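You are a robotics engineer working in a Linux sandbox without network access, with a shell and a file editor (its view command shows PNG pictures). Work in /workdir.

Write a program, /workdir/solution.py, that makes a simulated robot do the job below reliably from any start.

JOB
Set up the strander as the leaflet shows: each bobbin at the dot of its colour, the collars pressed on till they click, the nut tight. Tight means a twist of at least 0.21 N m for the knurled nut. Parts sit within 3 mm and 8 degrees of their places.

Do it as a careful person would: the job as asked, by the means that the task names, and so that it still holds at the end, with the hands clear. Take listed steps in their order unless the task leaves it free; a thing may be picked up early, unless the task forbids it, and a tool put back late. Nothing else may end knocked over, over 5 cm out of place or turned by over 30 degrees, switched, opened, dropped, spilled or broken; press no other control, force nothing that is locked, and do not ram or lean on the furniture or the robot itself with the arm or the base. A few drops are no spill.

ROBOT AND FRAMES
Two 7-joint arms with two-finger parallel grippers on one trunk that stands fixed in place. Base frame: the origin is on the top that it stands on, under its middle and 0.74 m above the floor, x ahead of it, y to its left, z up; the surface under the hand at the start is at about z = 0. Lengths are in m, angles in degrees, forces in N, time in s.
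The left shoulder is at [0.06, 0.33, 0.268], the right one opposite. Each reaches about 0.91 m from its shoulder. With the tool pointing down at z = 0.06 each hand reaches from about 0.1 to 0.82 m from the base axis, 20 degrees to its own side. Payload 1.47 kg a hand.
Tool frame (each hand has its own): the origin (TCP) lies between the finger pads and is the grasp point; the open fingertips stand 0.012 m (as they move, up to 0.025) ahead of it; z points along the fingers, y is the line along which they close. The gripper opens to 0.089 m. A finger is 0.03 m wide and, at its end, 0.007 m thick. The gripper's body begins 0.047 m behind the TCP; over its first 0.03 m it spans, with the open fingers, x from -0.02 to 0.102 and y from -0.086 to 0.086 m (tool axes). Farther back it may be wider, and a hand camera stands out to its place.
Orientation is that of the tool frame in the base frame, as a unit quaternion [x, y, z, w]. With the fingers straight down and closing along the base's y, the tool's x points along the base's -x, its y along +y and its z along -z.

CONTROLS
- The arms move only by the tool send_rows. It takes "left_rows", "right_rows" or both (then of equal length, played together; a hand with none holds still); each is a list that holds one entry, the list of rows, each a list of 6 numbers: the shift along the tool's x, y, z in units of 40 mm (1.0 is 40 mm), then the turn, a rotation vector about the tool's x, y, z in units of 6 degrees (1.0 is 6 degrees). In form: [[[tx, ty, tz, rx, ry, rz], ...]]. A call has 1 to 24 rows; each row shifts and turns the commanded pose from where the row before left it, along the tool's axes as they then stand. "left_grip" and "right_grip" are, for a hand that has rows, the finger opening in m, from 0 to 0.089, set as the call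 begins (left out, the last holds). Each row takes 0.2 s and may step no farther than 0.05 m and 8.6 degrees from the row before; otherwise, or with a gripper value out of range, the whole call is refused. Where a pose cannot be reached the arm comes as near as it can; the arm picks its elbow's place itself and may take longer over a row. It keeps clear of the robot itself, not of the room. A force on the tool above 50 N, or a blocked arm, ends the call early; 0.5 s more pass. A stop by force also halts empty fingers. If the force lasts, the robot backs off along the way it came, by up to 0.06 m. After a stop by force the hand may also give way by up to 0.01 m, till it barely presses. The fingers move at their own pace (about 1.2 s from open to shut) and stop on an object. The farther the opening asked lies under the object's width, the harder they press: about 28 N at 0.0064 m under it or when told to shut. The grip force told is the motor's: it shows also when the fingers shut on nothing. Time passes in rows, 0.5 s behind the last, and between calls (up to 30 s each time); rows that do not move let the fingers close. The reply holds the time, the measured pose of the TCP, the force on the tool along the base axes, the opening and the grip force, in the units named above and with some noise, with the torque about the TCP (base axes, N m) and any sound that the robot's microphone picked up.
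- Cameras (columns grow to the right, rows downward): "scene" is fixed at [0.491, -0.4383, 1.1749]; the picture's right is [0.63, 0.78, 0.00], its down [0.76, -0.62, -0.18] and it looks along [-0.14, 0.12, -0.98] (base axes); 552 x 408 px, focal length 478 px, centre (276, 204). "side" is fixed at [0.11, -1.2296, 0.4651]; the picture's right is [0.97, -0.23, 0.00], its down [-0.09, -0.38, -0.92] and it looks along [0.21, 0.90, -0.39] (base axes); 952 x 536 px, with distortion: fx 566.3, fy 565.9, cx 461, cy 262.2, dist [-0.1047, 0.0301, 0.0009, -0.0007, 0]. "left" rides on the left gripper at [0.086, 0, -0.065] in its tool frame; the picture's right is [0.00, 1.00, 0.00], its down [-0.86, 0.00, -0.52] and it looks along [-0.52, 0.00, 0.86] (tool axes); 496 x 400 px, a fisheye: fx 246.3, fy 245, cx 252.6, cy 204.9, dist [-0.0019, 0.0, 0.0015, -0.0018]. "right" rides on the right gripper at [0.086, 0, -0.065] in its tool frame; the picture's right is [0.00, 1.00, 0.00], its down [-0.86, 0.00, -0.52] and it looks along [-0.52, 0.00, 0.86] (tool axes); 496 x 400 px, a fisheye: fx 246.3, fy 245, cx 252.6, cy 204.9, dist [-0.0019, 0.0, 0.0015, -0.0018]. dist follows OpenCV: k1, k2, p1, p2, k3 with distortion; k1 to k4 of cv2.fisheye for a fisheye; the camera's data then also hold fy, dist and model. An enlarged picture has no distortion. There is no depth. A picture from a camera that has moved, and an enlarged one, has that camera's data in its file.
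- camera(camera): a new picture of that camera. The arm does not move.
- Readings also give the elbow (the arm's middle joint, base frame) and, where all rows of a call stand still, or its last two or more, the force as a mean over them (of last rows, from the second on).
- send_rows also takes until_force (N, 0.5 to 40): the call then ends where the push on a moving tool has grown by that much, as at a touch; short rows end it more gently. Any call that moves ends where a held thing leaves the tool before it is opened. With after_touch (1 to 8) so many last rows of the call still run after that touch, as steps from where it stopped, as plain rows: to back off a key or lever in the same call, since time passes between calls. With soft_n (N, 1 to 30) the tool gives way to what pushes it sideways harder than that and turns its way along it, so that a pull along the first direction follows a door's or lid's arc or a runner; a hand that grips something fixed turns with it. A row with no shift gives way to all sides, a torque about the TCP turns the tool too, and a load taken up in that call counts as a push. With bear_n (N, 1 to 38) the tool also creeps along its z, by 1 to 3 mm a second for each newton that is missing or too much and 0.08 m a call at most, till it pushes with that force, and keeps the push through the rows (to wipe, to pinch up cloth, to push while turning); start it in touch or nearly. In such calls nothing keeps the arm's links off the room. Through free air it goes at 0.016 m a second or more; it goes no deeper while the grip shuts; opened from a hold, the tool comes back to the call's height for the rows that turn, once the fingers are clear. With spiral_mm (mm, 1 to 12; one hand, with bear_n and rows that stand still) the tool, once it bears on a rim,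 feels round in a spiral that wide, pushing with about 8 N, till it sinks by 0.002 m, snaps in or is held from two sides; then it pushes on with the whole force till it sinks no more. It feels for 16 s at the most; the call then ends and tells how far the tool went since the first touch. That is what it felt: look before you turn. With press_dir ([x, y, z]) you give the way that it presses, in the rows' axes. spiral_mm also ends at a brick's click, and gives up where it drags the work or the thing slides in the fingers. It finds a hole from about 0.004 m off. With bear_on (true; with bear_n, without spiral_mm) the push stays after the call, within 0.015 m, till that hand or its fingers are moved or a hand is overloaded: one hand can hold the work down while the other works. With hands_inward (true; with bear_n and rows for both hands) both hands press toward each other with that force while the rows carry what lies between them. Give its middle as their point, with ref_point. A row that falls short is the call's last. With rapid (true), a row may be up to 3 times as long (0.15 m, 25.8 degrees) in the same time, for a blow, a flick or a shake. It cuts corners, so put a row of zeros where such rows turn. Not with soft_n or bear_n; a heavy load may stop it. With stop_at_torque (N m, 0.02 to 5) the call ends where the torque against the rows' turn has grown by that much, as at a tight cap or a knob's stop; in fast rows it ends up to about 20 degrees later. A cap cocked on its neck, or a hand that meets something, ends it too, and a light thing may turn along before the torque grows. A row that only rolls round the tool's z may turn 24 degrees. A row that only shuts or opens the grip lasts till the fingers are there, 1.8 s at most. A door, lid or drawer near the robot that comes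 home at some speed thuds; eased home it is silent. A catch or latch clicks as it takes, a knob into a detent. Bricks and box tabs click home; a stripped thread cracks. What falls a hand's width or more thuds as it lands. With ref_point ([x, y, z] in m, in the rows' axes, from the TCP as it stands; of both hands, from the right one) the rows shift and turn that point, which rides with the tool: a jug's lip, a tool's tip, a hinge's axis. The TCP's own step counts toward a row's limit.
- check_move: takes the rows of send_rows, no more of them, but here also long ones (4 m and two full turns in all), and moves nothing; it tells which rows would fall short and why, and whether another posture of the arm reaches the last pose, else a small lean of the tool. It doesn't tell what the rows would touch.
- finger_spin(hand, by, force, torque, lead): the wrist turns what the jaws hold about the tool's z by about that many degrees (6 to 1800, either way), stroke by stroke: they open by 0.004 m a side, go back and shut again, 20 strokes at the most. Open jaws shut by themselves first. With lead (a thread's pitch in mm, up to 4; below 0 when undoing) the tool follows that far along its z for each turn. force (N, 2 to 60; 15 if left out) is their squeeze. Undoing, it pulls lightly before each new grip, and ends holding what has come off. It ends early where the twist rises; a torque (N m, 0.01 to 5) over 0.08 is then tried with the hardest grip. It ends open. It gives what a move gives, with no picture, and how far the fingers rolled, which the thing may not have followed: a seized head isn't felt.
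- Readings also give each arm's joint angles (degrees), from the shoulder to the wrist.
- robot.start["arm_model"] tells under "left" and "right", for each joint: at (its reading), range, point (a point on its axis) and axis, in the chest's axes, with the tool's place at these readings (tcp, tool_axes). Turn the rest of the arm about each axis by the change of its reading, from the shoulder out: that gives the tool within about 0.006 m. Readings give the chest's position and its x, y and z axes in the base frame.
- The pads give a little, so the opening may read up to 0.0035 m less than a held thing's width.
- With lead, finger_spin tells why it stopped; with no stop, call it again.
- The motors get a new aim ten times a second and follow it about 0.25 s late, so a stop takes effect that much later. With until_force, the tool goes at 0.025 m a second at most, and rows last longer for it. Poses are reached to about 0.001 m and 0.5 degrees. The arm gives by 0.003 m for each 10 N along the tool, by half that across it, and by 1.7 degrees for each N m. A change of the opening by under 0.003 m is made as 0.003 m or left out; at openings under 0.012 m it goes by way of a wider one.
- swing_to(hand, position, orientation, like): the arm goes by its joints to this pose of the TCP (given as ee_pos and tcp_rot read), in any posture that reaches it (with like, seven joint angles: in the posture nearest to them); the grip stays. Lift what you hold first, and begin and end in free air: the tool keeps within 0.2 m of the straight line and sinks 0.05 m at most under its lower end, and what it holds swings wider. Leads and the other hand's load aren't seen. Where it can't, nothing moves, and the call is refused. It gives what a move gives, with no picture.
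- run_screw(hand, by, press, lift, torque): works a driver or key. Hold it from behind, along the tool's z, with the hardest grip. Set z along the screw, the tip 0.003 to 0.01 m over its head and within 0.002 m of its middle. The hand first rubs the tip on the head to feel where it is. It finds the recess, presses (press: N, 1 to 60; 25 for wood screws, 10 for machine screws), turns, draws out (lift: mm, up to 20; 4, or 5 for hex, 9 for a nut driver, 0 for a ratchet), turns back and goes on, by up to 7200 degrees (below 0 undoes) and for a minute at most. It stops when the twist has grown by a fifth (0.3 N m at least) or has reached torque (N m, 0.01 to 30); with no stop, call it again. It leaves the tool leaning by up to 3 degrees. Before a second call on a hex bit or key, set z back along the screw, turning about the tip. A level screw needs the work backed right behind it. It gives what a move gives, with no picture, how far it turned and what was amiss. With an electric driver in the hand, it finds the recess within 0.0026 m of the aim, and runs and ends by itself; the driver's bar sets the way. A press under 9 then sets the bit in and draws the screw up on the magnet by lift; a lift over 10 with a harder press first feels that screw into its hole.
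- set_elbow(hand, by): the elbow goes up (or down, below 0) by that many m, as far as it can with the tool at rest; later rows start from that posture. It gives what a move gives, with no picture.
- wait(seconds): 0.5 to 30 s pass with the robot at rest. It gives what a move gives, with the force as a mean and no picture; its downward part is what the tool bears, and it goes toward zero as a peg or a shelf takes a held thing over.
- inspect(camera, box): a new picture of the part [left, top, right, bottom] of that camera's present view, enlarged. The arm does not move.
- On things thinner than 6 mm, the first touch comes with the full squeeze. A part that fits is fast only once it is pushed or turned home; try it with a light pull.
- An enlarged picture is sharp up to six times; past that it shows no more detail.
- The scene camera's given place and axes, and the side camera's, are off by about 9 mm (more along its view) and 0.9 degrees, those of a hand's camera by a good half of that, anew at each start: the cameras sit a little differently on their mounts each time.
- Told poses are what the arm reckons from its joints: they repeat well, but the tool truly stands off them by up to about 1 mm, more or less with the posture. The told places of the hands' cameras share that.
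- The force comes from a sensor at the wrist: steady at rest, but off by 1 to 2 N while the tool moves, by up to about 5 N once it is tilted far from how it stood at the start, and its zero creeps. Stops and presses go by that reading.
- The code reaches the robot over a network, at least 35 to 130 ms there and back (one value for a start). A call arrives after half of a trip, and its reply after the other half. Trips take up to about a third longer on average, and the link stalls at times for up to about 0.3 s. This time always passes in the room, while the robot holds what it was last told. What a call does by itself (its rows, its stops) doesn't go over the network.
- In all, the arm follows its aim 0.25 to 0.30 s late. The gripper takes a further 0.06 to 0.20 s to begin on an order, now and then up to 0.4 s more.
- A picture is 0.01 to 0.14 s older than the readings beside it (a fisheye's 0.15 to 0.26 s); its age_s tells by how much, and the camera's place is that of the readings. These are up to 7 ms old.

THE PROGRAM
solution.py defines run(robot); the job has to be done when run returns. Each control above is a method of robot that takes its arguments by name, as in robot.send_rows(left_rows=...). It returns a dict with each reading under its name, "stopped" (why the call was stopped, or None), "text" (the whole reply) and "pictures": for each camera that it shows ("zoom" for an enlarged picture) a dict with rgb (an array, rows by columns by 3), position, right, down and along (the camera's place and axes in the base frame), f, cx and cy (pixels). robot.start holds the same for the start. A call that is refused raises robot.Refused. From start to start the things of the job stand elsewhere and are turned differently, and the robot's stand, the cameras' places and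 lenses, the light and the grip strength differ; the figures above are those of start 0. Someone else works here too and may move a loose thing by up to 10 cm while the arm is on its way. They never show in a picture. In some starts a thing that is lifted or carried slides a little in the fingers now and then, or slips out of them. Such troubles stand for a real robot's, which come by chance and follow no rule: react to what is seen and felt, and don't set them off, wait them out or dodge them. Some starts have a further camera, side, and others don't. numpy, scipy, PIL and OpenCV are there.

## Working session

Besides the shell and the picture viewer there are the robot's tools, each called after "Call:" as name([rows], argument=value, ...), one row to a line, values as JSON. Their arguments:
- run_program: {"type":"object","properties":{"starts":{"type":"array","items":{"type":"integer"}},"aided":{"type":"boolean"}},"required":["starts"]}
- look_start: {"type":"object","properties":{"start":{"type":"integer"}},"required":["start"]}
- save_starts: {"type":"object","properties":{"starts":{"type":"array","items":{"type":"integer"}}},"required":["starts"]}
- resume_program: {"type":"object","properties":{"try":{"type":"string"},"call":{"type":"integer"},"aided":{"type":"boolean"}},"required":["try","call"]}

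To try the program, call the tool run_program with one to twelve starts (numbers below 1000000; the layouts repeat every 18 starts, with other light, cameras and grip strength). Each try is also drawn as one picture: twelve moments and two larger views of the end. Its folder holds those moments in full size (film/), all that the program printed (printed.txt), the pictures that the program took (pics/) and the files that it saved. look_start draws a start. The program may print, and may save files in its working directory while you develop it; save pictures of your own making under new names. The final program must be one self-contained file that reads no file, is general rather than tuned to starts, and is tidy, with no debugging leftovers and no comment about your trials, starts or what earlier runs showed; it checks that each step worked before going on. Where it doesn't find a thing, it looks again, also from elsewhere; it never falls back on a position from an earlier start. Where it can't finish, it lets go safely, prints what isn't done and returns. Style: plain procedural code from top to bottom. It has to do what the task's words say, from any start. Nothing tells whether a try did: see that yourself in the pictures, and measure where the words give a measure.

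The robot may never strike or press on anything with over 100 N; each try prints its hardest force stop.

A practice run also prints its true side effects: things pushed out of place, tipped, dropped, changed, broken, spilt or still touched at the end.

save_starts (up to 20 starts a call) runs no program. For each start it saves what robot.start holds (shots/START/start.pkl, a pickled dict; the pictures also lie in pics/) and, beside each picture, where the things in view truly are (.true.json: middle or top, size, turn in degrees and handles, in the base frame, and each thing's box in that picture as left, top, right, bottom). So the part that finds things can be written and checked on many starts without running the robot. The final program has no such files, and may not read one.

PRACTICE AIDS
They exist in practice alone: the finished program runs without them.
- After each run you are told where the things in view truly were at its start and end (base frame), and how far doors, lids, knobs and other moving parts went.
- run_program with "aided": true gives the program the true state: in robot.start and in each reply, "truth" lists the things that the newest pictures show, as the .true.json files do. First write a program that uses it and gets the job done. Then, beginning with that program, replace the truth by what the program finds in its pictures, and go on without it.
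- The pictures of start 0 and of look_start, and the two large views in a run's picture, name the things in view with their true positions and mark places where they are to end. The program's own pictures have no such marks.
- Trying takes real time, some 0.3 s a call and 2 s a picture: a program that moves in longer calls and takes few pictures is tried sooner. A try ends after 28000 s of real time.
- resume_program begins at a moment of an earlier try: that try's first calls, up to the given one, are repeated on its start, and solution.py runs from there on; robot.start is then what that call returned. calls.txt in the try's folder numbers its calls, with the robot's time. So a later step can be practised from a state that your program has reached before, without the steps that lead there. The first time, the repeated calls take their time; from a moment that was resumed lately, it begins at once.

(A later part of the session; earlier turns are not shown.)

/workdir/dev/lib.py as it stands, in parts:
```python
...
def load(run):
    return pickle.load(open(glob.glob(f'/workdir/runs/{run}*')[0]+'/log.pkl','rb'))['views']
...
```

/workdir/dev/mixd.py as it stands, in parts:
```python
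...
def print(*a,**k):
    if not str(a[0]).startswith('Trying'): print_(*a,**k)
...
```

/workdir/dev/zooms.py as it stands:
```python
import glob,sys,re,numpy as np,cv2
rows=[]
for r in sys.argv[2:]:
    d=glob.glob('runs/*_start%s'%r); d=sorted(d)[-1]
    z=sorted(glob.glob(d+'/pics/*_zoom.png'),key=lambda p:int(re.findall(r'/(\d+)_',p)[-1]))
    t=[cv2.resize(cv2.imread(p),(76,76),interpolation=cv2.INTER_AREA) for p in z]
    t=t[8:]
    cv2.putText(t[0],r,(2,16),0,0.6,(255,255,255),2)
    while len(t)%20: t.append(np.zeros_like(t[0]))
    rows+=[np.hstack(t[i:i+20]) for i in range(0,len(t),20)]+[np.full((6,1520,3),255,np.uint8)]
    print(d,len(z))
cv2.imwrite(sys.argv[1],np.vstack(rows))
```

View /workdir/pics/z1.png

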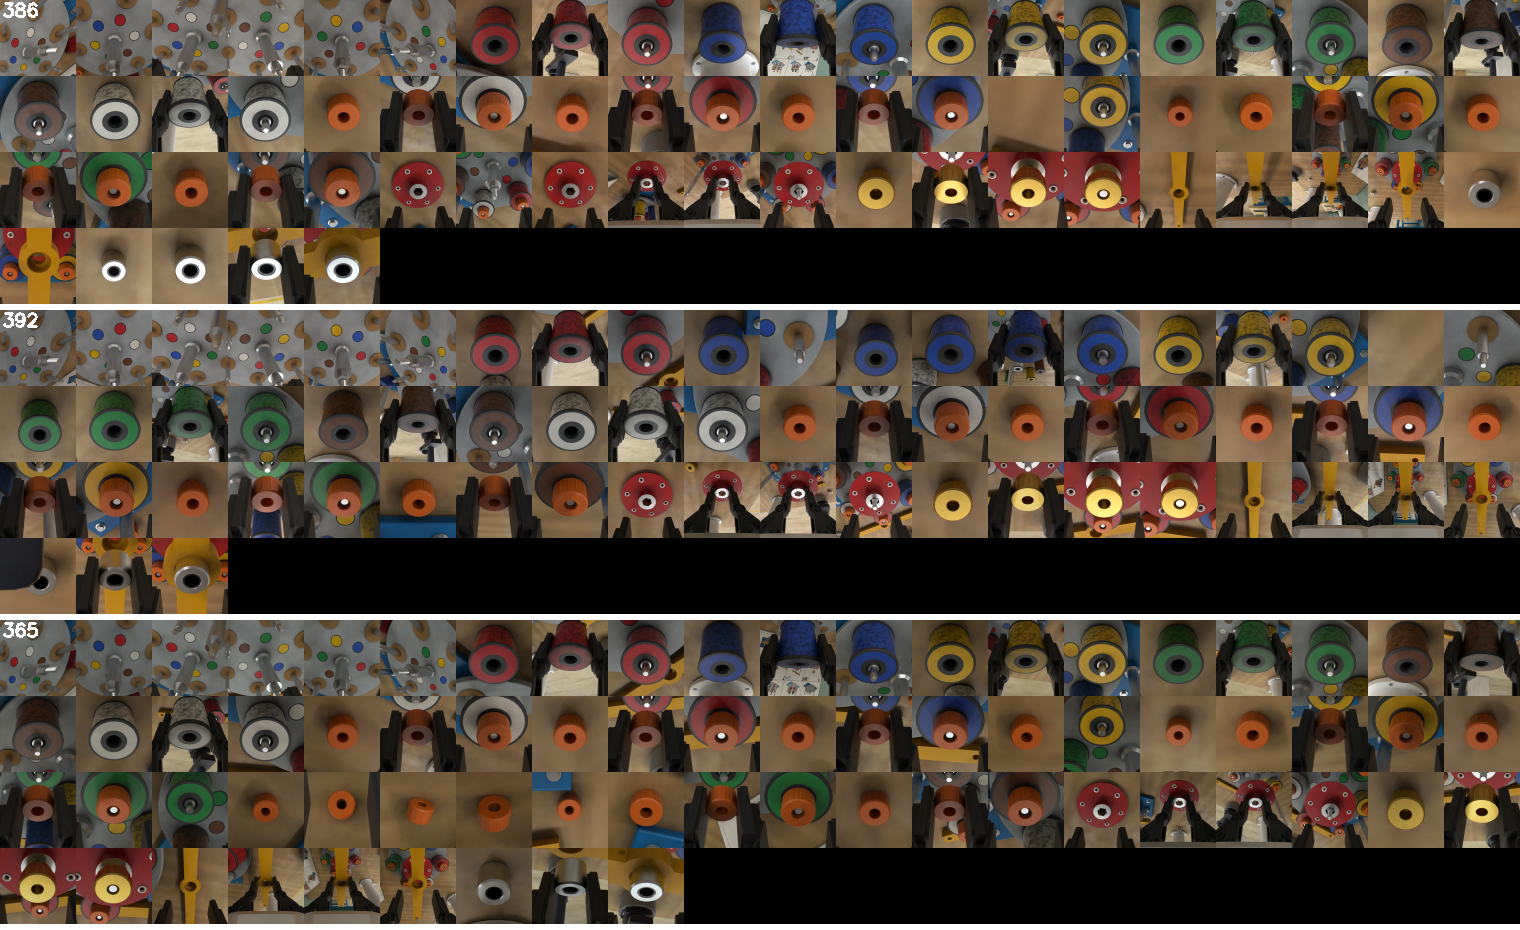

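View /workdir/pics/z2.png

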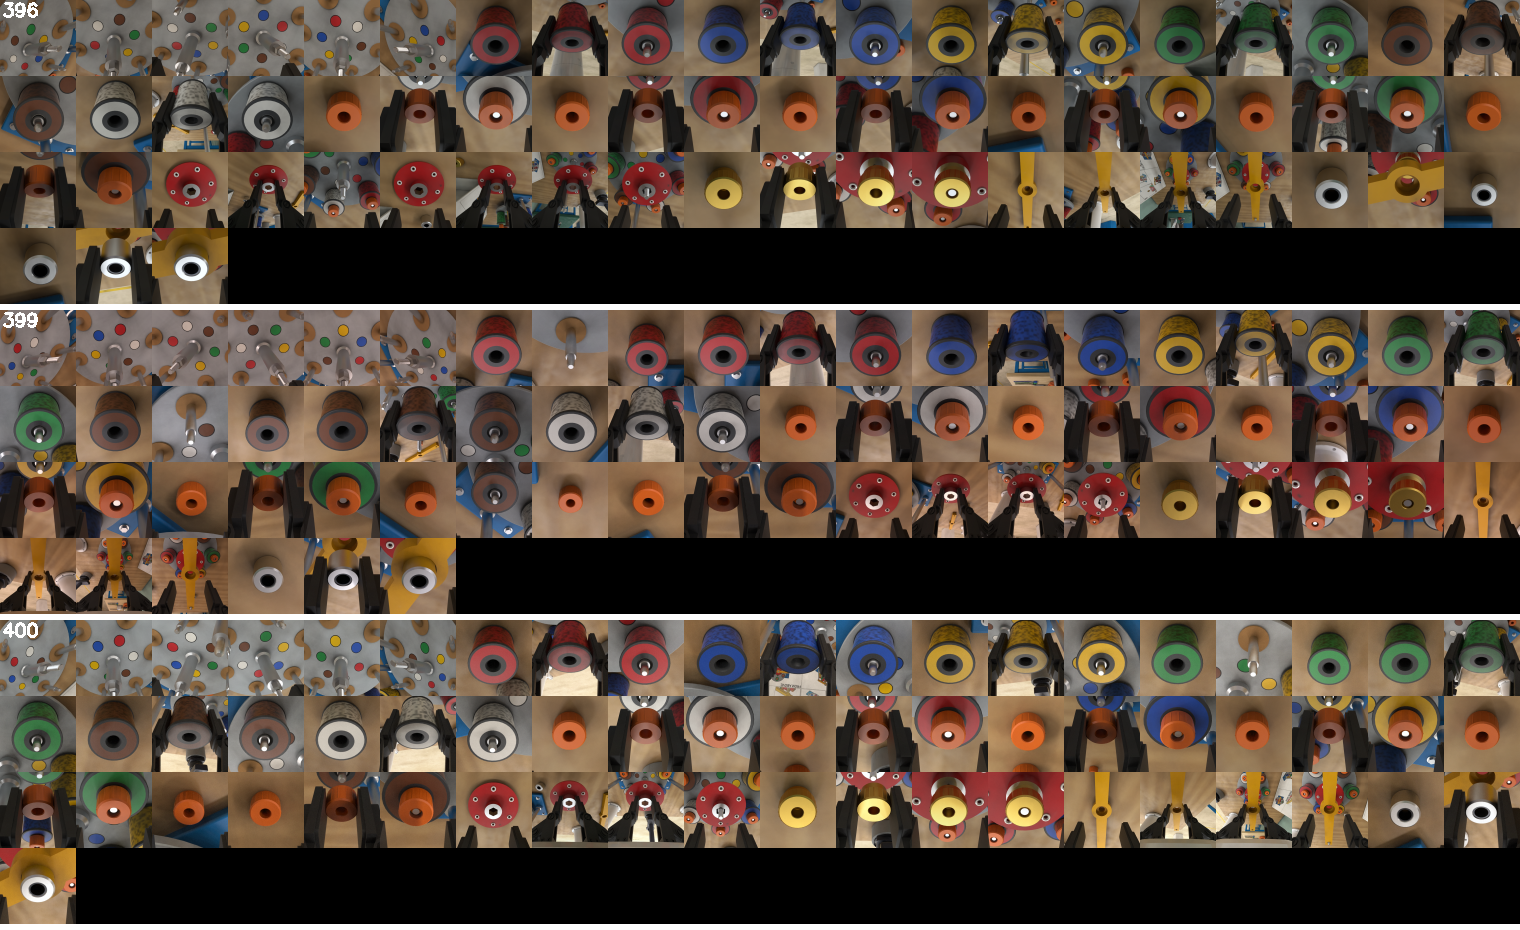

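View /workdir/pics/z3.png

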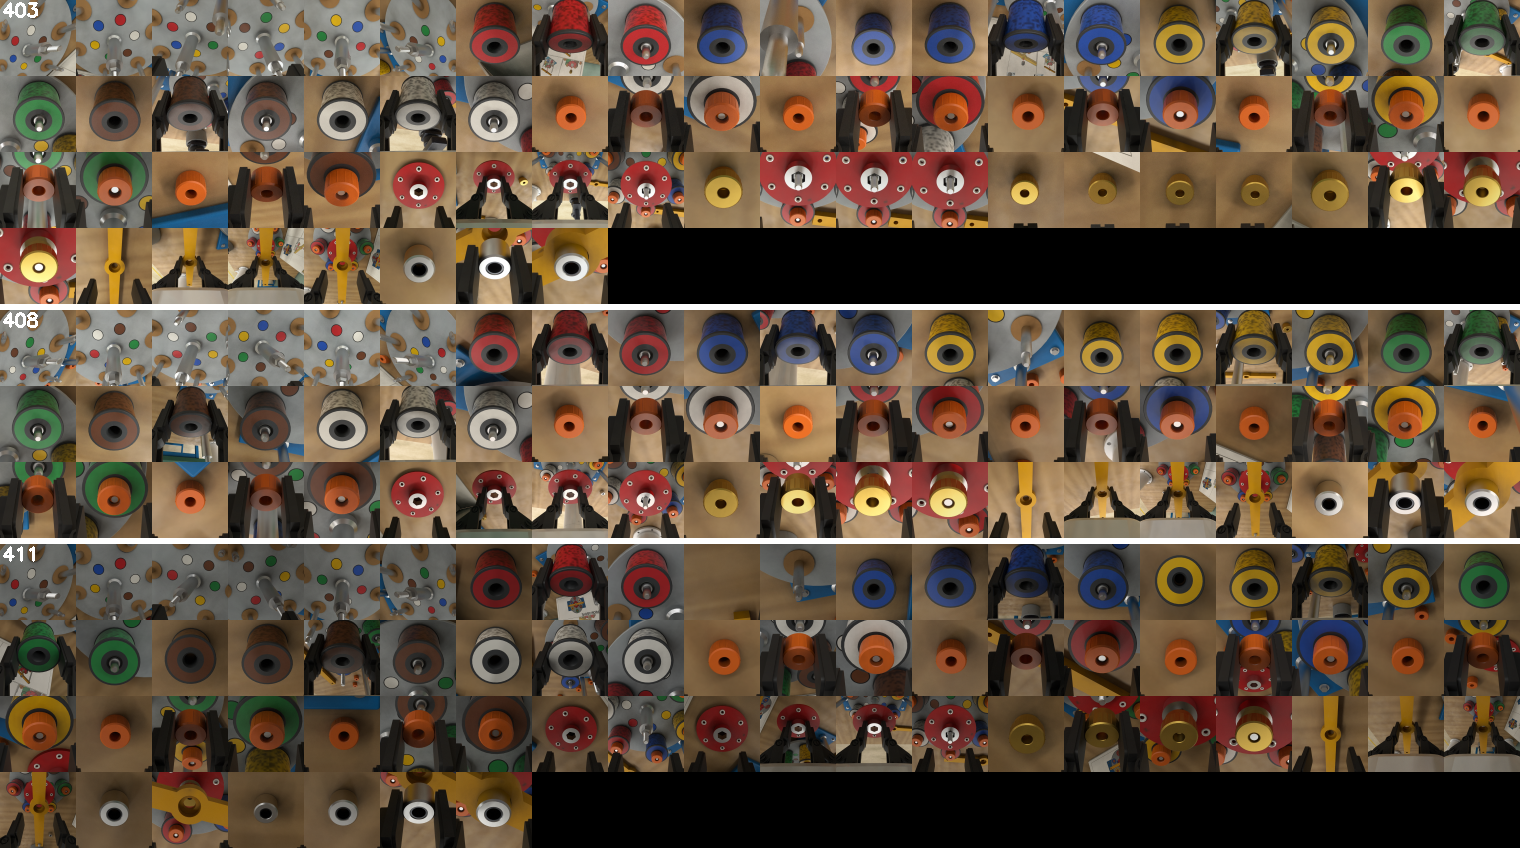

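```bash
cd /workdir; python3 - <<'E'
import glob,re,json,numpy as np
d='runs/049_start365'
z=sorted(glob.glob(d+'/pics/*.json'),key=lambda p:int(re.findall(r'/(\d+)_',p)[-1]))
zs=[p for p in z if 'zoom' in p]
lo=int(re.findall(r'/(\d+)_',zs[8+20+12])[-1]); hi=int(re.findall(r'/(\d+)_',zs[8+40+14])[-1])
for p in z:
    n=int(re.findall(r'/(\d+)_',p)[-1])
    if lo<=n<=hi:
        j=json.load(open(p)); pos=np.array(j['position']); al=np.array(j['along'])
        print(p.split('/')[-1], pos.round(3), 'aims at', (pos+al*(0.012-pos[2])/al[2]).round(3)[:2])
E
```

```text
496_zoom.json [ 0.365 -0.005  0.219] aims at [ 0.244 -0.037]
527_left.json [ 0.27  -0.311  0.261] aims at [ 0.27  -0.161]
533_zoom.json [ 0.271 -0.329  0.158] aims at [ 0.271 -0.241]
546_left.json [ 0.271 -0.272  0.338] aims at [ 0.273 -0.146]
551_zoom.json [ 0.369 -0.146  0.298] aims at [0.37  0.027]
571_right.json [ 0.252 -0.111  0.26 ] aims at [ 0.148 -0.217]
577_zoom.json [ 0.311 -0.158  0.202] aims at [ 0.197 -0.159]
585_zoom.json [ 0.225 -0.074  0.159] aims at [ 0.203 -0.159]
596_zoom.json [0.392 0.057 0.22 ] aims at [ 0.36  -0.065]
605_zoom.json [0.392 0.056 0.219] aims at [ 0.36  -0.065]
621_right.json [ 0.332 -0.172  0.261] aims at [ 0.201 -0.248]
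627_zoom.json [ 0.346 -0.165  0.159] aims at [ 0.269 -0.21 ]
638_zoom.json [0.487 0.092 0.22 ] aims at [0.378 0.029]
648_zoom.json [0.487 0.094 0.22 ] aims at [0.378 0.029]
685_zoom.json [ 0.473 -0.055  0.298] aims at [0.385 0.096]
690_zoom.json [ 0.505 -0.196  0.202] aims at [ 0.447 -0.096]
707_zoom.json [ 0.449 -0.13   0.2  ] aims at [ 0.449 -0.034]
739_zoom.json [ 0.421 -0.207  0.202] aims at [ 0.451 -0.096]
780_zoom.json [ 0.386 -0.206  0.116] aims at [ 0.466 -0.071]
825_left.json [ 0.17  -0.128  0.259] aims at [ 0.314 -0.09 ]
831_zoom.json [ 0.311 -0.108  0.217] aims at [ 0.233 -0.11 ]
852_zoom.json [ 0.154 -0.131  0.158] aims at [ 0.239 -0.107]
863_zoom.json [0.351 0.11  0.221] aims at [0.441 0.022]
872_zoom.json [0.351 0.11  0.219] aims at [0.441 0.022]
901_left.json [ 0.567 -0.118  0.26 ] aims at [ 0.423 -0.079]
907_zoom.json [ 0.583 -0.125  0.158] aims at [ 0.498 -0.102]
918_zoom.json [0.453 0.103 0.219] aims at [0.333 0.136]
928_zoom.json [0.452 0.103 0.219] aims at [0.333 0.136]
955_right.json [ 0.556 -0.174  0.261] aims at [ 0.412 -0.212]
961_zoom.json [ 0.568 -0.163  0.164] aims at [ 0.483 -0.193]
```

```bash
cd /workdir; cp solution.py dev/final_v10.py; python3 dev/dead.py 2>&1 | tail; echo "--- comments"; grep -n "#" solution.py | cut -c1-150; echo "--- file/debug use"; grep -nE "open\(|pickle|truth|np\.load|imread|imwrite|sleep|print\(" solution.py | grep -v wide_open; awk 'length>120' solution.py | wc -l; python3 -m pyflakes solution.py 2>&1 | head -5
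```

```text
Traceback (most recent call last):
  File "/workdir/dev/dead.py", line 5, in <module>
    n=int(sys.argv[1]);kind=sys.argv[2];xs=np.arange(*map(float,sys.argv[3].split(':')));ys=np.arange(*map(float,sys.argv[4].split(':')))
          ~~~~~~~~^^^
IndexError: list index out of range
--- comments
24:# The arms
36:# Views of the dots, as the wrist's twist, distance, slant from the tool's axis and shift sideways
40:# Views of a point of the bench, as further distance, further slant and price
43:# The height maps
46:# The strander and the leaflet
52:# The parts. width: between the pads; tips: fingertips over the part's foot; entry and seat: the foot's height where it
53:# meets the strander and where it rests; rims: (radius, height) of the circles seen from above; barrels: (radius, from
54:# height, to height) of what is seen from the side, from the foot up.
79:# Colours in a picture that is balanced on the bench's wood
96:# ---------------------------------------------------------------- geometry
160:# ---------------------------------------------------------------- pictures
357:# ---------------------------------------------------------------- what stands on the bench
440:# ---------------------------------------------------------------- finding things
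683:# ---------------------------------------------------------------- room for the hands
839:# ---------------------------------------------------------------- moving
1032:# ---------------------------------------------------------------- getting to know the bench
1216:# ---------------------------------------------------------------- choosing how to carry a part
1382:# ---------------------------------------------------------------- taking and setting down
--- file/debug use
1769:                print(f"Trying again: {mishap}.")
1802:        print("The strander is set up.")
1805:        print(f"Giving up: {mishap}. Not done: {', '.join(undone)}.")
0
python3.13: No module named pyflakes
```

Call:
run_program(starts=[5004,5005,5007,5009,5010,5012,5013,5014,5015,5017,5018,5021])

```text
start 5004: the program ran to its end; ended at 1267 s after 852 calls; force stops 0; side effects: none; picture: runs/050_start5004/film.png
truly, at the start (base frame, m): red core bobbin middle [0.435, -0.111, 0.025], turned 43.0 degrees; blue core bobbin middle [0.182, -0.038, 0.025], turned 56.0 degrees; yellow core bobbin middle [0.331, 0.079, 0.025], turned -159.0 degrees; green core bobbin middle [0.543, 0.009, 0.025], turned 21.0 degrees; brown core bobbin middle [0.223, 0.085, 0.025], turned 39.0 degrees; white core bobbin middle [0.271, -0.008, 0.025], turned -79.0 degrees; lay plate middle [0.458, -0.696, 0.009], turned -98.0 degrees; die bridge middle [0.148, -0.581, 0.008], turned -54.0 degrees; closing die middle [0.45, -0.46, 0.011], turned 164.0 degrees; locking collar middle [0.235, -0.374, 0.008], turned 63.0 degrees; locking collar middle [0.422, -0.407, 0.008], turned -20.0 degrees; locking collar middle [0.406, -0.518, 0.008], turned -179.0 degrees; locking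 collar middle [0.282, -0.501, 0.008], turned 165.0 degrees; locking collar middle [0.347, -0.452, 0.008], turned -177.0 degrees; locking collar middle [0.445, -0.564, 0.008], turned -126.0 degrees; knurled nut middle [0.61, -0.556, 0.011], turned 39.0 degrees
truly, at the end (base frame, m): red core bobbin middle [0.237, -0.25, 0.065], turned 42.0 degrees; blue core bobbin middle [0.281, -0.326, 0.065], turned 70.0 degrees; yellow core bobbin middle [0.369, -0.326, 0.065], turned -159.0 degrees; green core bobbin middle [0.413, -0.25, 0.065], turned -99.0 degrees; brown core bobbin middle [0.369, -0.174, 0.065], turned 39.0 degrees; white core bobbin middle [0.281, -0.174, 0.065], turned -48.0 degrees; lay plate middle [0.325, -0.25, 0.134], turned -90.0 degrees; die bridge middle [0.325, -0.25, 0.193], turned -90.0 degrees; closing die middle [0.325, -0.25, 0.203], turned 164.0 degrees; locking collar middle [0.369, -0.174, 0.099], turned 158.0 degrees; locking collar middle [0.369, -0.326, 0.099], turned -24.0 degrees; locking collar middle [0.237, -0.25, 0.099], turned -180.0 degrees; locking collar middle [0.281, -0.326, 0.099], turned -180.0 degrees; locking collar middle [0.413, -0.25, 0.099], turned -177.0 degrees; locking collar middle [0.281, -0.174, 0.099], turned -116.0 degrees; knurled nut middle [0.325, -0.25, 0.153], turned 22.0 degrees
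The strander is set up.

start 5005: the program ran to its end; ended at 1316 s after 862 calls; force stops 0; side effects: none; picture: runs/050_start5005/film.png
truly, at the start (base frame, m): red core bobbin middle [0.441, -0.085, 0.025], turned -133.0 degrees; blue core bobbin middle [0.202, -0.136, 0.025], turned 94.0 degrees; yellow core bobbin middle [0.245, -0.01, 0.025], turned -175.0 degrees; green core bobbin middle [0.449, 0.056, 0.025], turned 80.0 degrees; brown core bobbin middle [0.146, -0.014, 0.025], turned 58.0 degrees; white core bobbin middle [0.343, 0.008, 0.025], turned 166.0 degrees; lay plate middle [0.544, -0.598, 0.009], turned -35.0 degrees; die bridge middle [0.085, -0.631, 0.008], turned -63.0 degrees; closing die middle [0.304, -0.736, 0.011], turned 6.0 degrees; locking collar middle [0.278, -0.424, 0.008], turned 153.0 degrees; locking collar middle [0.211, -0.49, 0.008], turned 104.0 degrees; locking collar middle [0.28, -0.552, 0.008], turned 164.0 degrees; locking collar middle [0.474, -0.32, 0.008], turned -24.0 degrees; locking collar middle [0.383, -0.486, 0.008], turned -16.0 degrees; locking collar middle [0.39, -0.621, 0.008], turned -134.0 degrees; knurled nut middle [0.463, -0.712, 0.011], turned 118.0 degrees
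truly, at the end (base frame, m): red core bobbin middle [0.237, -0.25, 0.065], turned -160.0 degrees; blue core bobbin middle [0.281, -0.326, 0.065], turned 64.0 degrees; yellow core bobbin middle [0.369, -0.326, 0.065], turned -177.0 degrees; green core bobbin middle [0.413, -0.25, 0.065], turned 66.0 degrees; brown core bobbin middle [0.369, -0.174, 0.065], turned 58.0 degrees; white core bobbin middle [0.281, -0.173, 0.065], turned 136.0 degrees; lay plate middle [0.325, -0.25, 0.134], turned -30.0 degrees; die bridge middle [0.324, -0.25, 0.193], turned -90.0 degrees; closing die middle [0.324, -0.25, 0.203], turned 7.0 degrees; locking collar middle [0.369, -0.174, 0.099], turned 168.0 degrees; locking collar middle [0.237, -0.25, 0.099], turned 104.0 degrees; locking collar middle [0.281, -0.174, 0.099], turned -165.0 degrees; locking collar middle [0.413, -0.25, 0.099], turned -24.0 degrees; locking collar middle [0.369, -0.326, 0.099], turned -1.0 degrees; locking collar middle [0.281, -0.326, 0.099], turned -94.0 degrees; knurled nut middle [0.325, -0.25, 0.153], turned 101.0 degrees
Trying again: the fingers missed the red bobbin.
Trying again: the right hand was stopped in row 8 (right hand): the held thing left the tool; the commanded pose is now the measured one.
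The strander is set up.

start 5007: the program ran to its end; ended at 1286 s after 822 calls; force stops 0; side effects: none; picture: runs/050_start5007/film.png
truly, at the start (base frame, m): red core bobbin middle [0.455, 0.448, 0.025], turned 73.0 degrees; blue core bobbin middle [0.197, 0.456, 0.025], turned -78.0 degrees; yellow core bobbin middle [0.338, 0.57, 0.025], turned -178.0 degrees; green core bobbin middle [0.499, 0.533, 0.025], turned 51.0 degrees; brown core bobbin middle [0.19, 0.594, 0.025], turned -135.0 degrees; white core bobbin middle [0.34, 0.48, 0.025], turned -144.0 degrees; lay plate middle [0.463, 0.056, 0.009], turned 163.0 degrees; die bridge middle [0.106, -0.138, 0.008], turned 22.0 degrees; closing die middle [0.355, -0.102, 0.011], turned -95.0 degrees; locking collar middle [0.224, 0.158, 0.008], turned -118.0 degrees; locking collar middle [0.171, -0.025, 0.008], turned 164.0 degrees; locking collar middle [0.262, 0.034, 0.008], turned -146.0 degrees; locking collar middle [0.329, 0.053, 0.008], turned 140.0 degrees; locking collar middle [0.299, -0.059, 0.008], turned 174.0 degrees; locking collar middle [0.522, -0.035, 0.008], turned 102.0 degrees; knurled nut middle [0.552, -0.123, 0.011], turned -7.0 degrees
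truly, at the end (base frame, m): red core bobbin middle [0.237, 0.25, 0.065], turned 29.0 degrees; blue core bobbin middle [0.282, 0.173, 0.065], turned -32.0 degrees; yellow core bobbin middle [0.369, 0.173, 0.065], turned -179.0 degrees; green core bobbin middle [0.413, 0.249, 0.065], turned 51.0 degrees; brown core bobbin middle [0.369, 0.326, 0.065], turned -135.0 degrees; white core bobbin middle [0.281, 0.326, 0.065], turned -159.0 degrees; lay plate middle [0.326, 0.25, 0.134], turned 150.0 degrees; die bridge middle [0.326, 0.25, 0.193], turned 90.0 degrees; closing die middle [0.325, 0.25, 0.203], turned -95.0 degrees; locking collar middle [0.369, 0.326, 0.099], turned -73.0 degrees; locking collar middle [0.237, 0.25, 0.099], turned 164.0 degrees; locking collar middle [0.281, 0.174, 0.099], turned -116.0 degrees; locking collar middle [0.413, 0.25, 0.099], turned 138.0 degrees; locking collar middle [0.281, 0.326, 0.099], turned 174.0 degrees; locking collar middle [0.369, 0.174, 0.099], turned 102.0 degrees; knurled nut middle [0.325, 0.25, 0.153], turned -22.0 degrees
The strander is set up.

start 5009: the program ran to its end; ended at 2136 s after 1279 calls; force stops 0; side effects: none; picture: runs/050_start5009/film.png
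truly, at the start (base frame, m): red core bobbin middle [0.436, 0.15, 0.025], turned 158.0 degrees; blue core bobbin middle [0.199, 0.329, 0.025], turned -147.0 degrees; yellow core bobbin middle [0.412, 0.353, 0.025], turned -175.0 degrees; green core bobbin middle [0.429, 0.439, 0.025], turned 106.0 degrees; brown core bobbin middle [0.149, 0.437, 0.025], turned -109.0 degrees; white core bobbin middle [0.334, 0.289, 0.025], turned 163.0 degrees; lay plate middle [0.488, -0.191, 0.009], turned 65.0 degrees; die bridge middle [0.164, 0.05, 0.008], turned 99.0 degrees; closing die middle [0.168, -0.299, 0.011], turned -172.0 degrees; locking collar middle [0.39, -0.167, 0.008], turned -165.0 degrees; locking collar middle [0.202, -0.157, 0.008], turned -172.0 degrees; locking collar middle [0.27, -0.241, 0.008], turned -165.0 degrees; locking collar middle [0.237, -0.107, 0.008], turned 172.0 degrees; locking collar middle [0.312, -0.188, 0.008], turned -171.0 degrees; locking collar middle [0.449, -0.324, 0.008], turned 19.0 degrees; knurled nut middle [0.347, -0.338, 0.011], turned 46.0 degrees
truly, at the end (base frame, m): red core bobbin middle [0.238, 0.05, 0.065], turned 144.0 degrees; blue core bobbin middle [0.281, -0.026, 0.065], turned 58.0 degrees; yellow core bobbin middle [0.369, -0.026, 0.065], turned -179.0 degrees; green core bobbin middle [0.413, 0.05, 0.065], turned 121.0 degrees; brown core bobbin middle [0.368, 0.126, 0.065], turned -124.0 degrees; white core bobbin middle [0.281, 0.127, 0.065], turned 120.0 degrees; lay plate middle [0.325, 0.05, 0.134], turned 90.0 degrees; die bridge middle [0.325, 0.05, 0.193], turned 90.0 degrees; closing die middle [0.326, 0.05, 0.203], turned -172.0 degrees; locking collar middle [0.281, 0.126, 0.099],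 turned -165.0 degrees; locking collar middle [0.413, 0.05, 0.099], turned -169.0 degrees; locking collar middle [0.369, -0.026, 0.099], turned -166.0 degrees; locking collar middle [0.369, 0.126, 0.099], turned 138.0 degrees; locking collar middle [0.237, 0.05, 0.099], turned -169.0 degrees; locking collar middle [0.281, -0.026, 0.099], turned 28.0 degrees; knurled nut middle [0.325, 0.05, 0.153], turned 26.0 degrees
Trying again: the white bobbin is not where it was.
Trying again: the left hand was stopped in row 6 (left hand): the held thing left the tool; the commanded pose is now the measured one.
Trying again: the right hand does not reach down to the collar.
Trying again: the collar does not click this way up.
The strander is set up.

start 5010: the program ran to its end; ended at 1479 s after 956 calls; force stops 0; side effects: none; picture: runs/050_start5010/film.png
truly, at the start (base frame, m): red core bobbin middle [0.484, 0.513, 0.025], turned -4.0 degrees; blue core bobbin middle [0.281, 0.454, 0.025], turned -142.0 degrees; yellow core bobbin middle [0.322, 0.653, 0.025], turned -90.0 degrees; green core bobbin middle [0.378, 0.563, 0.025], turned -165.0 degrees; brown core bobbin middle [0.155, 0.529, 0.025], turned -3.0 degrees; white core bobbin middle [0.487, 0.391, 0.025], turned 156.0 degrees; lay plate middle [0.48, 0.091, 0.009], turned -66.0 degrees; die bridge middle [0.218, -0.22, 0.008], turned 10.0 degrees; closing die middle [0.517, -0.055, 0.011], turned -99.0 degrees; locking collar middle [0.216, 0.125, 0.008], turned 31.0 degrees; locking collar middle [0.185, 0.075, 0.008], turned 38.0 degrees; locking collar middle [0.268, -0.07, 0.008], turned 173.0 degrees; locking collar middle [0.354, 0.07, 0.008], turned -162.0 degrees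; locking collar middle [0.36, -0.027, 0.008], turned -162.0 degrees; locking collar middle [0.452, -0.007, 0.008], turned 12.0 degrees; knurled nut middle [0.451, -0.158, 0.011], turned 32.0 degrees
truly, at the end (base frame, m): red core bobbin middle [0.238, 0.25, 0.065], turned -4.0 degrees; blue core bobbin middle [0.281, 0.174, 0.065], turned 143.0 degrees; yellow core bobbin middle [0.37, 0.174, 0.065], turned -91.0 degrees; green core bobbin middle [0.413, 0.25, 0.065], turned -165.0 degrees; brown core bobbin middle [0.369, 0.326, 0.065], turned -3.0 degrees; white core bobbin middle [0.282, 0.326, 0.065], turned 141.0 degrees; lay plate middle [0.325, 0.25, 0.134], turned -90.0 degrees; die bridge middle [0.325, 0.25, 0.193], turned 90.0 degrees; closing die middle [0.325, 0.25, 0.203], turned -100.0 degrees; locking collar middle [0.369, 0.326, 0.099], turned 90.0 degrees; locking collar middle [0.369, 0.174, 0.099], turned 39.0 degrees; locking collar middle [0.281, 0.326, 0.099], turned 174.0 degrees; locking collar middle [0.413, 0.25, 0.099], turned -164.0 degrees; locking collar middle [0.281, 0.174, 0.099], turned -147.0 degrees; locking collar middle [0.237, 0.25, 0.099], turned 10.0 degrees; knurled nut middle [0.325, 0.25, 0.153], turned 14.0 degrees
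Trying again: the fingers missed the collar.
Trying again: the collar is not where it was.
The strander is set up.

start 5012: the program ran to its end; ended at 1347 s after 859 calls; force stops 0; side effects: none; picture: runs/050_start5012/film.png
truly, at the start (base frame, m): red core bobbin middle [0.463, 0.207, 0.025], turned -163.0 degrees; blue core bobbin middle [0.123, 0.238, 0.025], turned 16.0 degrees; yellow core bobbin middle [0.332, 0.491, 0.025], turned -111.0 degrees; green core bobbin middle [0.493, 0.482, 0.025], turned 37.0 degrees; brown core bobbin middle [0.131, 0.459, 0.025], turned 152.0 degrees; white core bobbin middle [0.381, 0.322, 0.025], turned 153.0 degrees; lay plate middle [0.465, -0.129, 0.009], turned -109.0 degrees; die bridge middle [0.227, -0.275, 0.008], turned -94.0 degrees; closing die middle [0.099, -0.098, 0.011], turned 143.0 degrees; locking collar middle [0.23, -0.085, 0.008], turned 160.0 degrees; locking collar middle [0.293, -0.146, 0.008], turned -168.0 degrees; locking collar middle [0.361, -0.257, 0.008], turned 111.0 degrees; locking collar middle [0.478, 0.022, 0.008], turned -176.0 degrees; locking collar middle [0.322, -0.201, 0.008], turned 121.0 degrees; locking collar middle [0.288, -0.257, 0.008], turned -161.0 degrees; knurled nut middle [0.471, -0.254, 0.011], turned 152.0 degrees
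truly, at the end (base frame, m): red core bobbin middle [0.237, 0.1, 0.065], turned -148.0 degrees; blue core bobbin middle [0.281, 0.024, 0.065], turned -74.0 degrees; yellow core bobbin middle [0.369, 0.023, 0.065], turned -126.0 degrees; green core bobbin middle [0.413, 0.099, 0.065], turned 53.0 degrees; brown core bobbin middle [0.369, 0.176, 0.065], turned 107.0 degrees; white core bobbin middle [0.281, 0.176, 0.065], turned -177.0 degrees; lay plate middle [0.325, 0.099, 0.134], turned -90.0 degrees; die bridge middle [0.325, 0.099, 0.193], turned -90.0 degrees; closing die middle [0.325, 0.099, 0.203], turned 143.0 degrees; locking collar middle [0.413, 0.1, 0.099], turned 160.0 degrees; locking collar middle [0.369, 0.024, 0.099], turned -169.0 degrees; locking collar middle [0.281, 0.176, 0.099], turned 111.0 degrees; locking collar middle [0.369, 0.176, 0.099], turned -176.0 degrees; locking collar middle [0.281, 0.024, 0.099], turned 151.0 degrees; locking collar middle [0.237, 0.1, 0.099], turned -160.0 degrees; knurled nut middle [0.325, 0.1, 0.153], turned 134.0 degrees
The strander is set up.

start 5013: the program ran to its end; ended at 1237 s after 811 calls; force stops 0; side effects: none; picture: runs/050_start5013/film.png
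truly, at the start (base frame, m): red core bobbin middle [0.444, 0.415, 0.025], turned 65.0 degrees; blue core bobbin middle [0.207, 0.364, 0.025], turned 58.0 degrees; yellow core bobbin middle [0.204, 0.53, 0.025], turned -168.0 degrees; green core bobbin middle [0.446, 0.658, 0.025], turned -73.0 degrees; brown core bobbin middle [0.117, 0.643, 0.025], turned 30.0 degrees; white core bobbin middle [0.327, 0.533, 0.025], turned -13.0 degrees; lay plate middle [0.072, 0.133, 0.009], turned -121.0 degrees; die bridge middle [0.299, -0.246, 0.008], turned 158.0 degrees; closing die middle [0.239, -0.086, 0.011], turned 129.0 degrees; locking collar middle [0.462, 0.158, 0.008], turned 81.0 degrees; locking collar middle [0.353, 0.051, 0.008], turned 159.0 degrees; locking collar middle [0.416, -0.029, 0.008], turned -107.0 degrees; locking collar middle [0.466, 0.053, 0.008], turned 80.0 degrees; locking collar middle [0.309, -0.004, 0.008], turned -146.0 degrees; locking collar middle [0.372, -0.132, 0.008], turned 1.0 degrees; knurled nut middle [0.572, -0.05, 0.011], turned -5.0 degrees
truly, at the end (base frame, m): red core bobbin middle [0.237, 0.249, 0.065], turned 80.0 degrees; blue core bobbin middle [0.281, 0.173, 0.065], turned 177.0 degrees; yellow core bobbin middle [0.369, 0.173, 0.065], turned -168.0 degrees; green core bobbin middle [0.413, 0.25, 0.065], turned -87.0 degrees; brown core bobbin middle [0.369, 0.326, 0.065], turned 15.0 degrees; white core bobbin middle [0.281, 0.326, 0.065], turned -28.0 degrees; lay plate middle [0.325, 0.249, 0.134], turned -90.0 degrees; die bridge middle [0.325, 0.25, 0.193], turned -90.0 degrees; closing die middle [0.325, 0.251, 0.203], turned 129.0 degrees; locking collar middle [0.413, 0.25, 0.099], turned 80.0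 degrees; locking collar middle [0.369, 0.326, 0.099], turned 160.0 degrees; locking collar middle [0.281, 0.326, 0.099], turned -122.0 degrees; locking collar middle [0.369, 0.174, 0.099], turned 65.0 degrees; locking collar middle [0.281, 0.174, 0.099], turned -115.0 degrees; locking collar middle [0.237, 0.25, 0.099], turned 1.0 degrees; knurled nut middle [0.325, 0.25, 0.153], turned -21.0 degrees
The strander is set up.

start 5014: the program ran to its end; ended at 1626 s after 1068 calls; force stops 0; side effects: none; picture: runs/050_start5014/film.png
truly, at the start (base frame, m): red core bobbin middle [0.422, 0.126, 0.025], turned -169.0 degrees; blue core bobbin middle [0.143, 0.152, 0.025], turned 55.0 degrees; yellow core bobbin middle [0.294, 0.35, 0.025], turned -80.0 degrees; green core bobbin middle [0.49, 0.309, 0.025], turned -69.0 degrees; brown core bobbin middle [0.199, 0.421, 0.025], turned 162.0 degrees; white core bobbin middle [0.302, 0.221, 0.025], turned 87.0 degrees; lay plate middle [0.507, -0.209, 0.009], turned 10.0 degrees; die bridge middle [0.174, -0.106, 0.008], turned 84.0 degrees; closing die middle [0.49, -0.433, 0.011], turned -46.0 degrees; locking collar middle [0.421, -0.263, 0.008], turned 35.0 degrees; locking collar middle [0.274, -0.245, 0.008], turned -159.0 degrees; locking collar middle [0.254, -0.296, 0.008], turned -44.0 degrees; locking collar middle [0.484, -0.041, 0.008], turned 38.0 degrees; locking collar middle [0.364, -0.31, 0.008], turned -147.0 degrees; locking collar middle [0.314, -0.333, 0.008], turned -128.0 degrees; knurled nut middle [0.569, -0.337, 0.011], turned 47.0 degrees
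truly, at the end (base frame, m): red core bobbin middle [0.237, 0.0, 0.065], turned -178.0 degrees; blue core bobbin middle [0.282, -0.076, 0.065], turned 25.0 degrees; yellow core bobbin middle [0.369, -0.077, 0.065], turned -123.0 degrees; green core bobbin middle [0.413, 0.0, 0.065], turned -52.0 degrees; brown core bobbin middle [0.369, 0.076, 0.065], turned 148.0 degrees; white core bobbin middle [0.281, 0.076, 0.065], turned 102.0 degrees; lay plate middle [0.325, 0.0, 0.134], turned 30.0 degrees; die bridge middle [0.325, 0.0, 0.193], turned 90.0 degrees; closing die middle [0.325, -0.001, 0.203], turned -46.0 degrees; locking collar middle [0.369, -0.076, 0.099], turned 34.0 degrees; locking collar middle [0.413, 0.0, 0.099], turned -160.0 degrees; locking collar middle [0.369, 0.076, 0.099], turned -43.0 degrees; locking collar middle [0.281, 0.076, 0.099], turned 54.0 degrees; locking collar middle [0.281, -0.076, 0.099], turned -132.0 degrees; locking collar middle [0.237, 0.0, 0.099], turned -127.0 degrees; knurled nut middle [0.325, 0.0, 0.153], turned 101.0 degrees
Trying again: the left hand was stopped in row 2 (left hand): the held thing left the tool; the commanded pose is now the measured one.
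Trying again: the right hand was stopped in row 8 (right hand): the held thing left the tool; the commanded pose is now the measured one.
The strander is set up.

start 5015: the program ran to its end; ended at 1341 s after 929 calls; force stops 0; side effects: none; picture: runs/050_start5015/film.png
truly, at the start (base frame, m): red core bobbin middle [0.421, -0.109, 0.025], turned 103.0 degrees; blue core bobbin middle [0.189, 0.035, 0.025], turned 75.0 degrees; yellow core bobbin middle [0.402, 0.025, 0.025], turned 111.0 degrees; green core bobbin middle [0.338, 0.118, 0.025], turned 165.0 degrees; brown core bobbin middle [0.256, 0.15, 0.025], turned -152.0 degrees; white core bobbin middle [0.316, -0.064, 0.025], turned 167.0 degrees; lay plate middle [0.529, -0.53, 0.009], turned 77.0 degrees; die bridge middle [0.061, -0.591, 0.008], turned -102.0 degrees; closing die middle [0.422, -0.389, 0.011], turned 135.0 degrees; locking collar middle [0.2, -0.382, 0.008], turned 11.0 degrees; locking collar middle [0.338, -0.543, 0.008], turned -155.0 degrees; locking collar middle [0.216, -0.476, 0.008], turned -163.0 degrees; locking collar middle [0.304, -0.471, 0.008], turned -71.0 degrees; locking collar middle [0.366, -0.427, 0.008], turned -137.0 degrees; locking collar middle [0.312, -0.595, 0.008], turned -99.0 degrees; knurled nut middle [0.429, -0.576, 0.011], turned 180.0 degrees
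truly, at the end (base frame, m): red core bobbin middle [0.238, -0.25, 0.065], turned 102.0 degrees; blue core bobbin middle [0.281, -0.326, 0.065], turned 90.0 degrees; yellow core bobbin middle [0.369, -0.326, 0.065], turned 111.0 degrees; green core bobbin middle [0.413, -0.25, 0.065], turned 165.0 degrees; brown core bobbin middle [0.369, -0.174, 0.065], turned -152.0 degrees; white core bobbin middle [0.28, -0.174, 0.065], turned -88.0 degrees; lay plate middle [0.325, -0.25, 0.134], turned 90.0 degrees; die bridge middle [0.325, -0.25, 0.193], turned -90.0 degrees; closing die middle [0.325, -0.25, 0.203], turned -14.0 degrees; locking collar middle [0.413, -0.25, 0.099], turned 10.0 degrees; locking collar middle [0.237, -0.25, 0.099], turned -154.0 degrees; locking collar middle [0.281, -0.326, 0.099], turned -147.0 degrees; locking collar middle [0.369, -0.326, 0.099], turned -60.0 degrees; locking collar middle [0.369, -0.174, 0.099], turned -122.0 degrees; locking collar middle [0.281, -0.174, 0.099], turned -70.0 degrees; knurled nut middle [0.325, -0.25, 0.153], turned 162.0 degrees
Trying again: the fingers missed the collar.
Trying again: the right hand was stopped in row 2 (right hand): the held thing left the tool; the commanded pose is now the measured one.
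Trying again: the right hand was stopped in row 1 (right hand): the held thing left the tool; the commanded pose is now the measured one.
The strander is set up.

start 5017: the program ran to its end; ended at 1329 s after 869 calls; force stops 0; side effects: none; picture: runs/050_start5017/film.png
truly, at the start (base frame, m): red core bobbin middle [0.436, -0.015, 0.025], turned 79.0 degrees; blue core bobbin middle [0.163, -0.018, 0.025], turned 95.0 degrees; yellow core bobbin middle [0.363, 0.096, 0.025], turned 99.0 degrees; green core bobbin middle [0.588, 0.102, 0.025], turned 173.0 degrees; brown core bobbin middle [0.281, 0.061, 0.025], turned -88.0 degrees; white core bobbin middle [0.429, -0.092, 0.025], turned 100.0 degrees; lay plate middle [0.371, -0.678, 0.009], turned -21.0 degrees; die bridge middle [0.095, -0.59, 0.008], turned -64.0 degrees; closing die middle [0.464, -0.548, 0.011], turned 32.0 degrees; locking collar middle [0.216, -0.335, 0.008], turned 135.0 degrees; locking collar middle [0.215, -0.506, 0.008], turned -180.0 degrees; locking collar middle [0.223, -0.612, 0.008], turned 151.0 degrees; locking collar middle [0.368, -0.44, 0.008], turned -157.0 degrees; locking collar middle [0.339, -0.544, 0.008], turned 172.0 degrees; locking collar middle [0.412, -0.575, 0.008], turned -178.0 degrees; knurled nut middle [0.454, -0.418, 0.011], turned -141.0 degrees
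truly, at the end (base frame, m): red core bobbin middle [0.238, -0.25, 0.065], turned 49.0 degrees; blue core bobbin middle [0.281, -0.326, 0.065], turned 110.0 degrees; yellow core bobbin middle [0.369, -0.326, 0.065], turned 99.0 degrees; green core bobbin middle [0.413, -0.251, 0.065], turned 158.0 degrees; brown core bobbin middle [0.369, -0.174, 0.065], turned -88.0 degrees; white core bobbin middle [0.281, -0.174, 0.065], turned 84.0 degrees; lay plate middle [0.325, -0.25, 0.134], turned -30.0 degrees; die bridge middle [0.324, -0.25, 0.193], turned -90.0 degrees; closing die middle [0.324, -0.251, 0.203], turned 32.0 degrees; locking collar middle [0.369, -0.174, 0.099], turned 107.0 degrees; locking collar middle [0.237, -0.25, 0.099], turned -179.0 degrees; locking collar middle [0.281, -0.174, 0.099], turned 150.0 degrees; locking collar middle [0.413, -0.25, 0.099], turned -156.0 degrees; locking collar middle [0.281, -0.326, 0.099], turned -173.0 degrees; locking collar middle [0.369, -0.326, 0.099], turned 168.0 degrees; knurled nut middle [0.325, -0.25, 0.153], turned -156.0 degrees
The strander is set up.

start 5018: the program ran to its end; ended at 1253 s after 828 calls; force stops 0; side effects: none; picture: runs/050_start5018/film.png
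truly, at the start (base frame, m): red core bobbin middle [0.41, 0.366, 0.025], turned 100.0 degrees; blue core bobbin middle [0.251, 0.286, 0.025], turned -151.0 degrees; yellow core bobbin middle [0.247, 0.482, 0.025], turned 0.0 degrees; green core bobbin middle [0.371, 0.516, 0.025], turned 10.0 degrees; brown core bobbin middle [0.205, 0.393, 0.025], turned 20.0 degrees; white core bobbin middle [0.314, 0.364, 0.025], turned 179.0 degrees; lay plate middle [0.433, -0.376, 0.009], turned -72.0 degrees; die bridge middle [0.127, 0.112, 0.008], turned 103.0 degrees; closing die middle [0.075, -0.077, 0.011], turned -143.0 degrees; locking collar middle [0.242, -0.106, 0.008], turned -135.0 degrees; locking collar middle [0.208, -0.172, 0.008], turned 155.0 degrees; locking collar middle [0.313, -0.145, 0.008], turned 90.0 degrees; locking collar middle [0.39, -0.1, 0.008], turned -46.0 degrees; locking collar middle [0.291, -0.082, 0.008], turned -19.0 degrees; locking collar middle [0.323, -0.235, 0.008], turned -55.0 degrees; knurled nut middle [0.462, -0.282, 0.011], turned 125.0 degrees
truly, at the end (base frame, m): red core bobbin middle [0.237, 0.1, 0.065], turned 68.0 degrees; blue core bobbin middle [0.281, 0.024, 0.065], turned -166.0 degrees; yellow core bobbin middle [0.368, 0.024, 0.065], turned 0.0 degrees; green core bobbin middle [0.412, 0.1, 0.065], turned 10.0 degrees; brown core bobbin middle [0.369, 0.176, 0.065], turned 5.0 degrees; white core bobbin middle [0.281, 0.176, 0.065], turned 179.0 degrees; lay plate middle [0.325, 0.1, 0.134], turned -90.0 degrees; die bridge middle [0.325, 0.1, 0.193], turned 90.0 degrees; closing die middle [0.325, 0.1, 0.203], turned -143.0 degrees; locking collar middle [0.281, 0.024, 0.099], turned -121.0 degrees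; locking collar middle [0.369, 0.024, 0.099], turned 156.0 degrees; locking collar middle [0.281, 0.176, 0.099], turned 90.0 degrees; locking collar middle [0.413, 0.1, 0.099], turned -47.0 degrees; locking collar middle [0.369, 0.176, 0.099], turned -17.0 degrees; locking collar middle [0.237, 0.1, 0.099], turned -54.0 degrees; knurled nut middle [0.325, 0.1, 0.153], turned 107.0 degrees
The strander is set up.

start 5021: the program ran to its end; ended at 1580 s after 1028 calls; force stops 0; side effects: none; picture: runs/050_start5021/film.png
truly, at the start (base frame, m): red core bobbin middle [0.435, 0.136, 0.025], turned -73.0 degrees; blue core bobbin middle [0.227, 0.098, 0.025], turned -156.0 degrees; yellow core bobbin middle [0.385, 0.263, 0.025], turned 66.0 degrees; green core bobbin middle [0.494, 0.295, 0.025], turned -132.0 degrees; brown core bobbin middle [0.135, 0.247, 0.025], turned -24.0 degrees; white core bobbin middle [0.258, 0.189, 0.025], turned 151.0 degrees; lay plate middle [0.452, -0.21, 0.009], turned -133.0 degrees; die bridge middle [0.232, -0.512, 0.008], turned 105.0 degrees; closing die middle [0.182, -0.113, 0.011], turned 30.0 degrees; locking collar middle [0.231, -0.263, 0.008], turned -77.0 degrees; locking collar middle [0.275, -0.32, 0.008], turned -177.0 degrees; locking collar middle [0.39, -0.496, 0.008], turned -39.0 degrees; locking collar middle [0.321, -0.281, 0.008], turned -148.0 degrees; locking collar middle [0.327, -0.223, 0.008], turned -148.0 degrees; locking collar middle [0.361, -0.402, 0.008], turned -42.0 degrees; knurled nut middle [0.627, -0.329, 0.011], turned -1.0 degrees
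truly, at the end (base frame, m): red core bobbin middle [0.237, -0.051, 0.065], turned 13.0 degrees; blue core bobbin middle [0.281, -0.126, 0.065], turned -156.0 degrees; yellow core bobbin middle [0.369, -0.126, 0.065], turned 65.0 degrees; green core bobbin middle [0.413, -0.05, 0.065], turned -103.0 degrees; brown core bobbin middle [0.37, 0.026, 0.065], turned 75.0 degrees; white core bobbin middle [0.28, 0.026, 0.065], turned 169.0 degrees; lay plate middle [0.325, -0.05, 0.134], turned -150.0 degrees; die bridge middle [0.325, -0.05, 0.193], turned 90.0 degrees; closing die middle [0.325, -0.05, 0.203], turned 45.0 degrees; locking collar middle [0.413, -0.05, 0.099], turned -77.0 degrees; locking collar middle [0.369, -0.126, 0.099], turned -162.0 degrees; locking collar middle [0.237, -0.05, 0.099], turned -40.0 degrees; locking collar middle [0.281, -0.126, 0.099], turned -149.0 degrees; locking collar middle [0.369, 0.026, 0.099], turned -103.0 degrees; locking collar middle [0.281, 0.026, 0.099], turned -43.0 degrees; knurled nut middle [0.325, -0.05, 0.153], turned -18.0 degrees
Trying again: the right hand was stopped in row 15 (right hand): the held thing left the tool; the commanded pose is now the measured one.
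Trying again: the red bobbin is not where it was.
Trying again: the brown bobbin sits askew in the fingers.
The strander is set up.
```

```bash
cd /workdir; cmp solution.py dev/final_v10.py && echo unchanged; python3 dev/dots.py 050; python3 dev/zooms.py pics/z1.png 5005 5009 5014; python3 dev/zooms.py pics/z2.png 5015 5021; for d in runs/048_* runs/049_* runs/050_*; do echo "$(grep -cE 'held thing left|no longer between' $d/printed.txt)"; done | sort | uniq -c; cat runs/04[89]_*/printed.txt runs/050_*/printed.txt | sed -E 's/(left|right) hand/H/g; s/row [0-9]+/row/; s/(red|blue|yellow|green|brown|white) //' | cut -c1-90 | sort | uniq -c | sort -rn; python3 - <<'E'
import ast,re
s=open('solution.py').read(); t=ast.parse(s)
names=[n.name for n in t.body if isinstance(n,(ast.FunctionDef,ast.ClassDef))]+[x.id for n in t.body if isinstance(n,ast.Assign) for tg in n.targets for x in ast.walk(tg) if isinstance(x,ast.Name)]
print('unused:',[n for n in names if len(re.findall(r'\b%s\b'%n,s))<2])
E
```

```text
unchanged
runs/050_start5005 71
runs/050_start5009 88
runs/050_start5014 82
runs/050_start5015 76
runs/050_start5021 79
     22 0
      7 1
      7 2
     36 The strander is set up.
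     20 Trying again: the H was stopped in row (H): the held thing left the tool; the commanded po
      6 Trying again: the fingers missed the collar.
      5 Trying again: the bobbin is not where it was.
      2 Trying again: the fingers missed the bobbin.
      2 Trying again: the collar is not where it was.
      2 Trying again: the collar does not click this way up.
      1 Trying again: the plate is no longer between the pads.
      1 Trying again: the bobbin sits askew in the fingers.
      1 Trying again: the H does not reach down to the collar.
unused: ['run']
```

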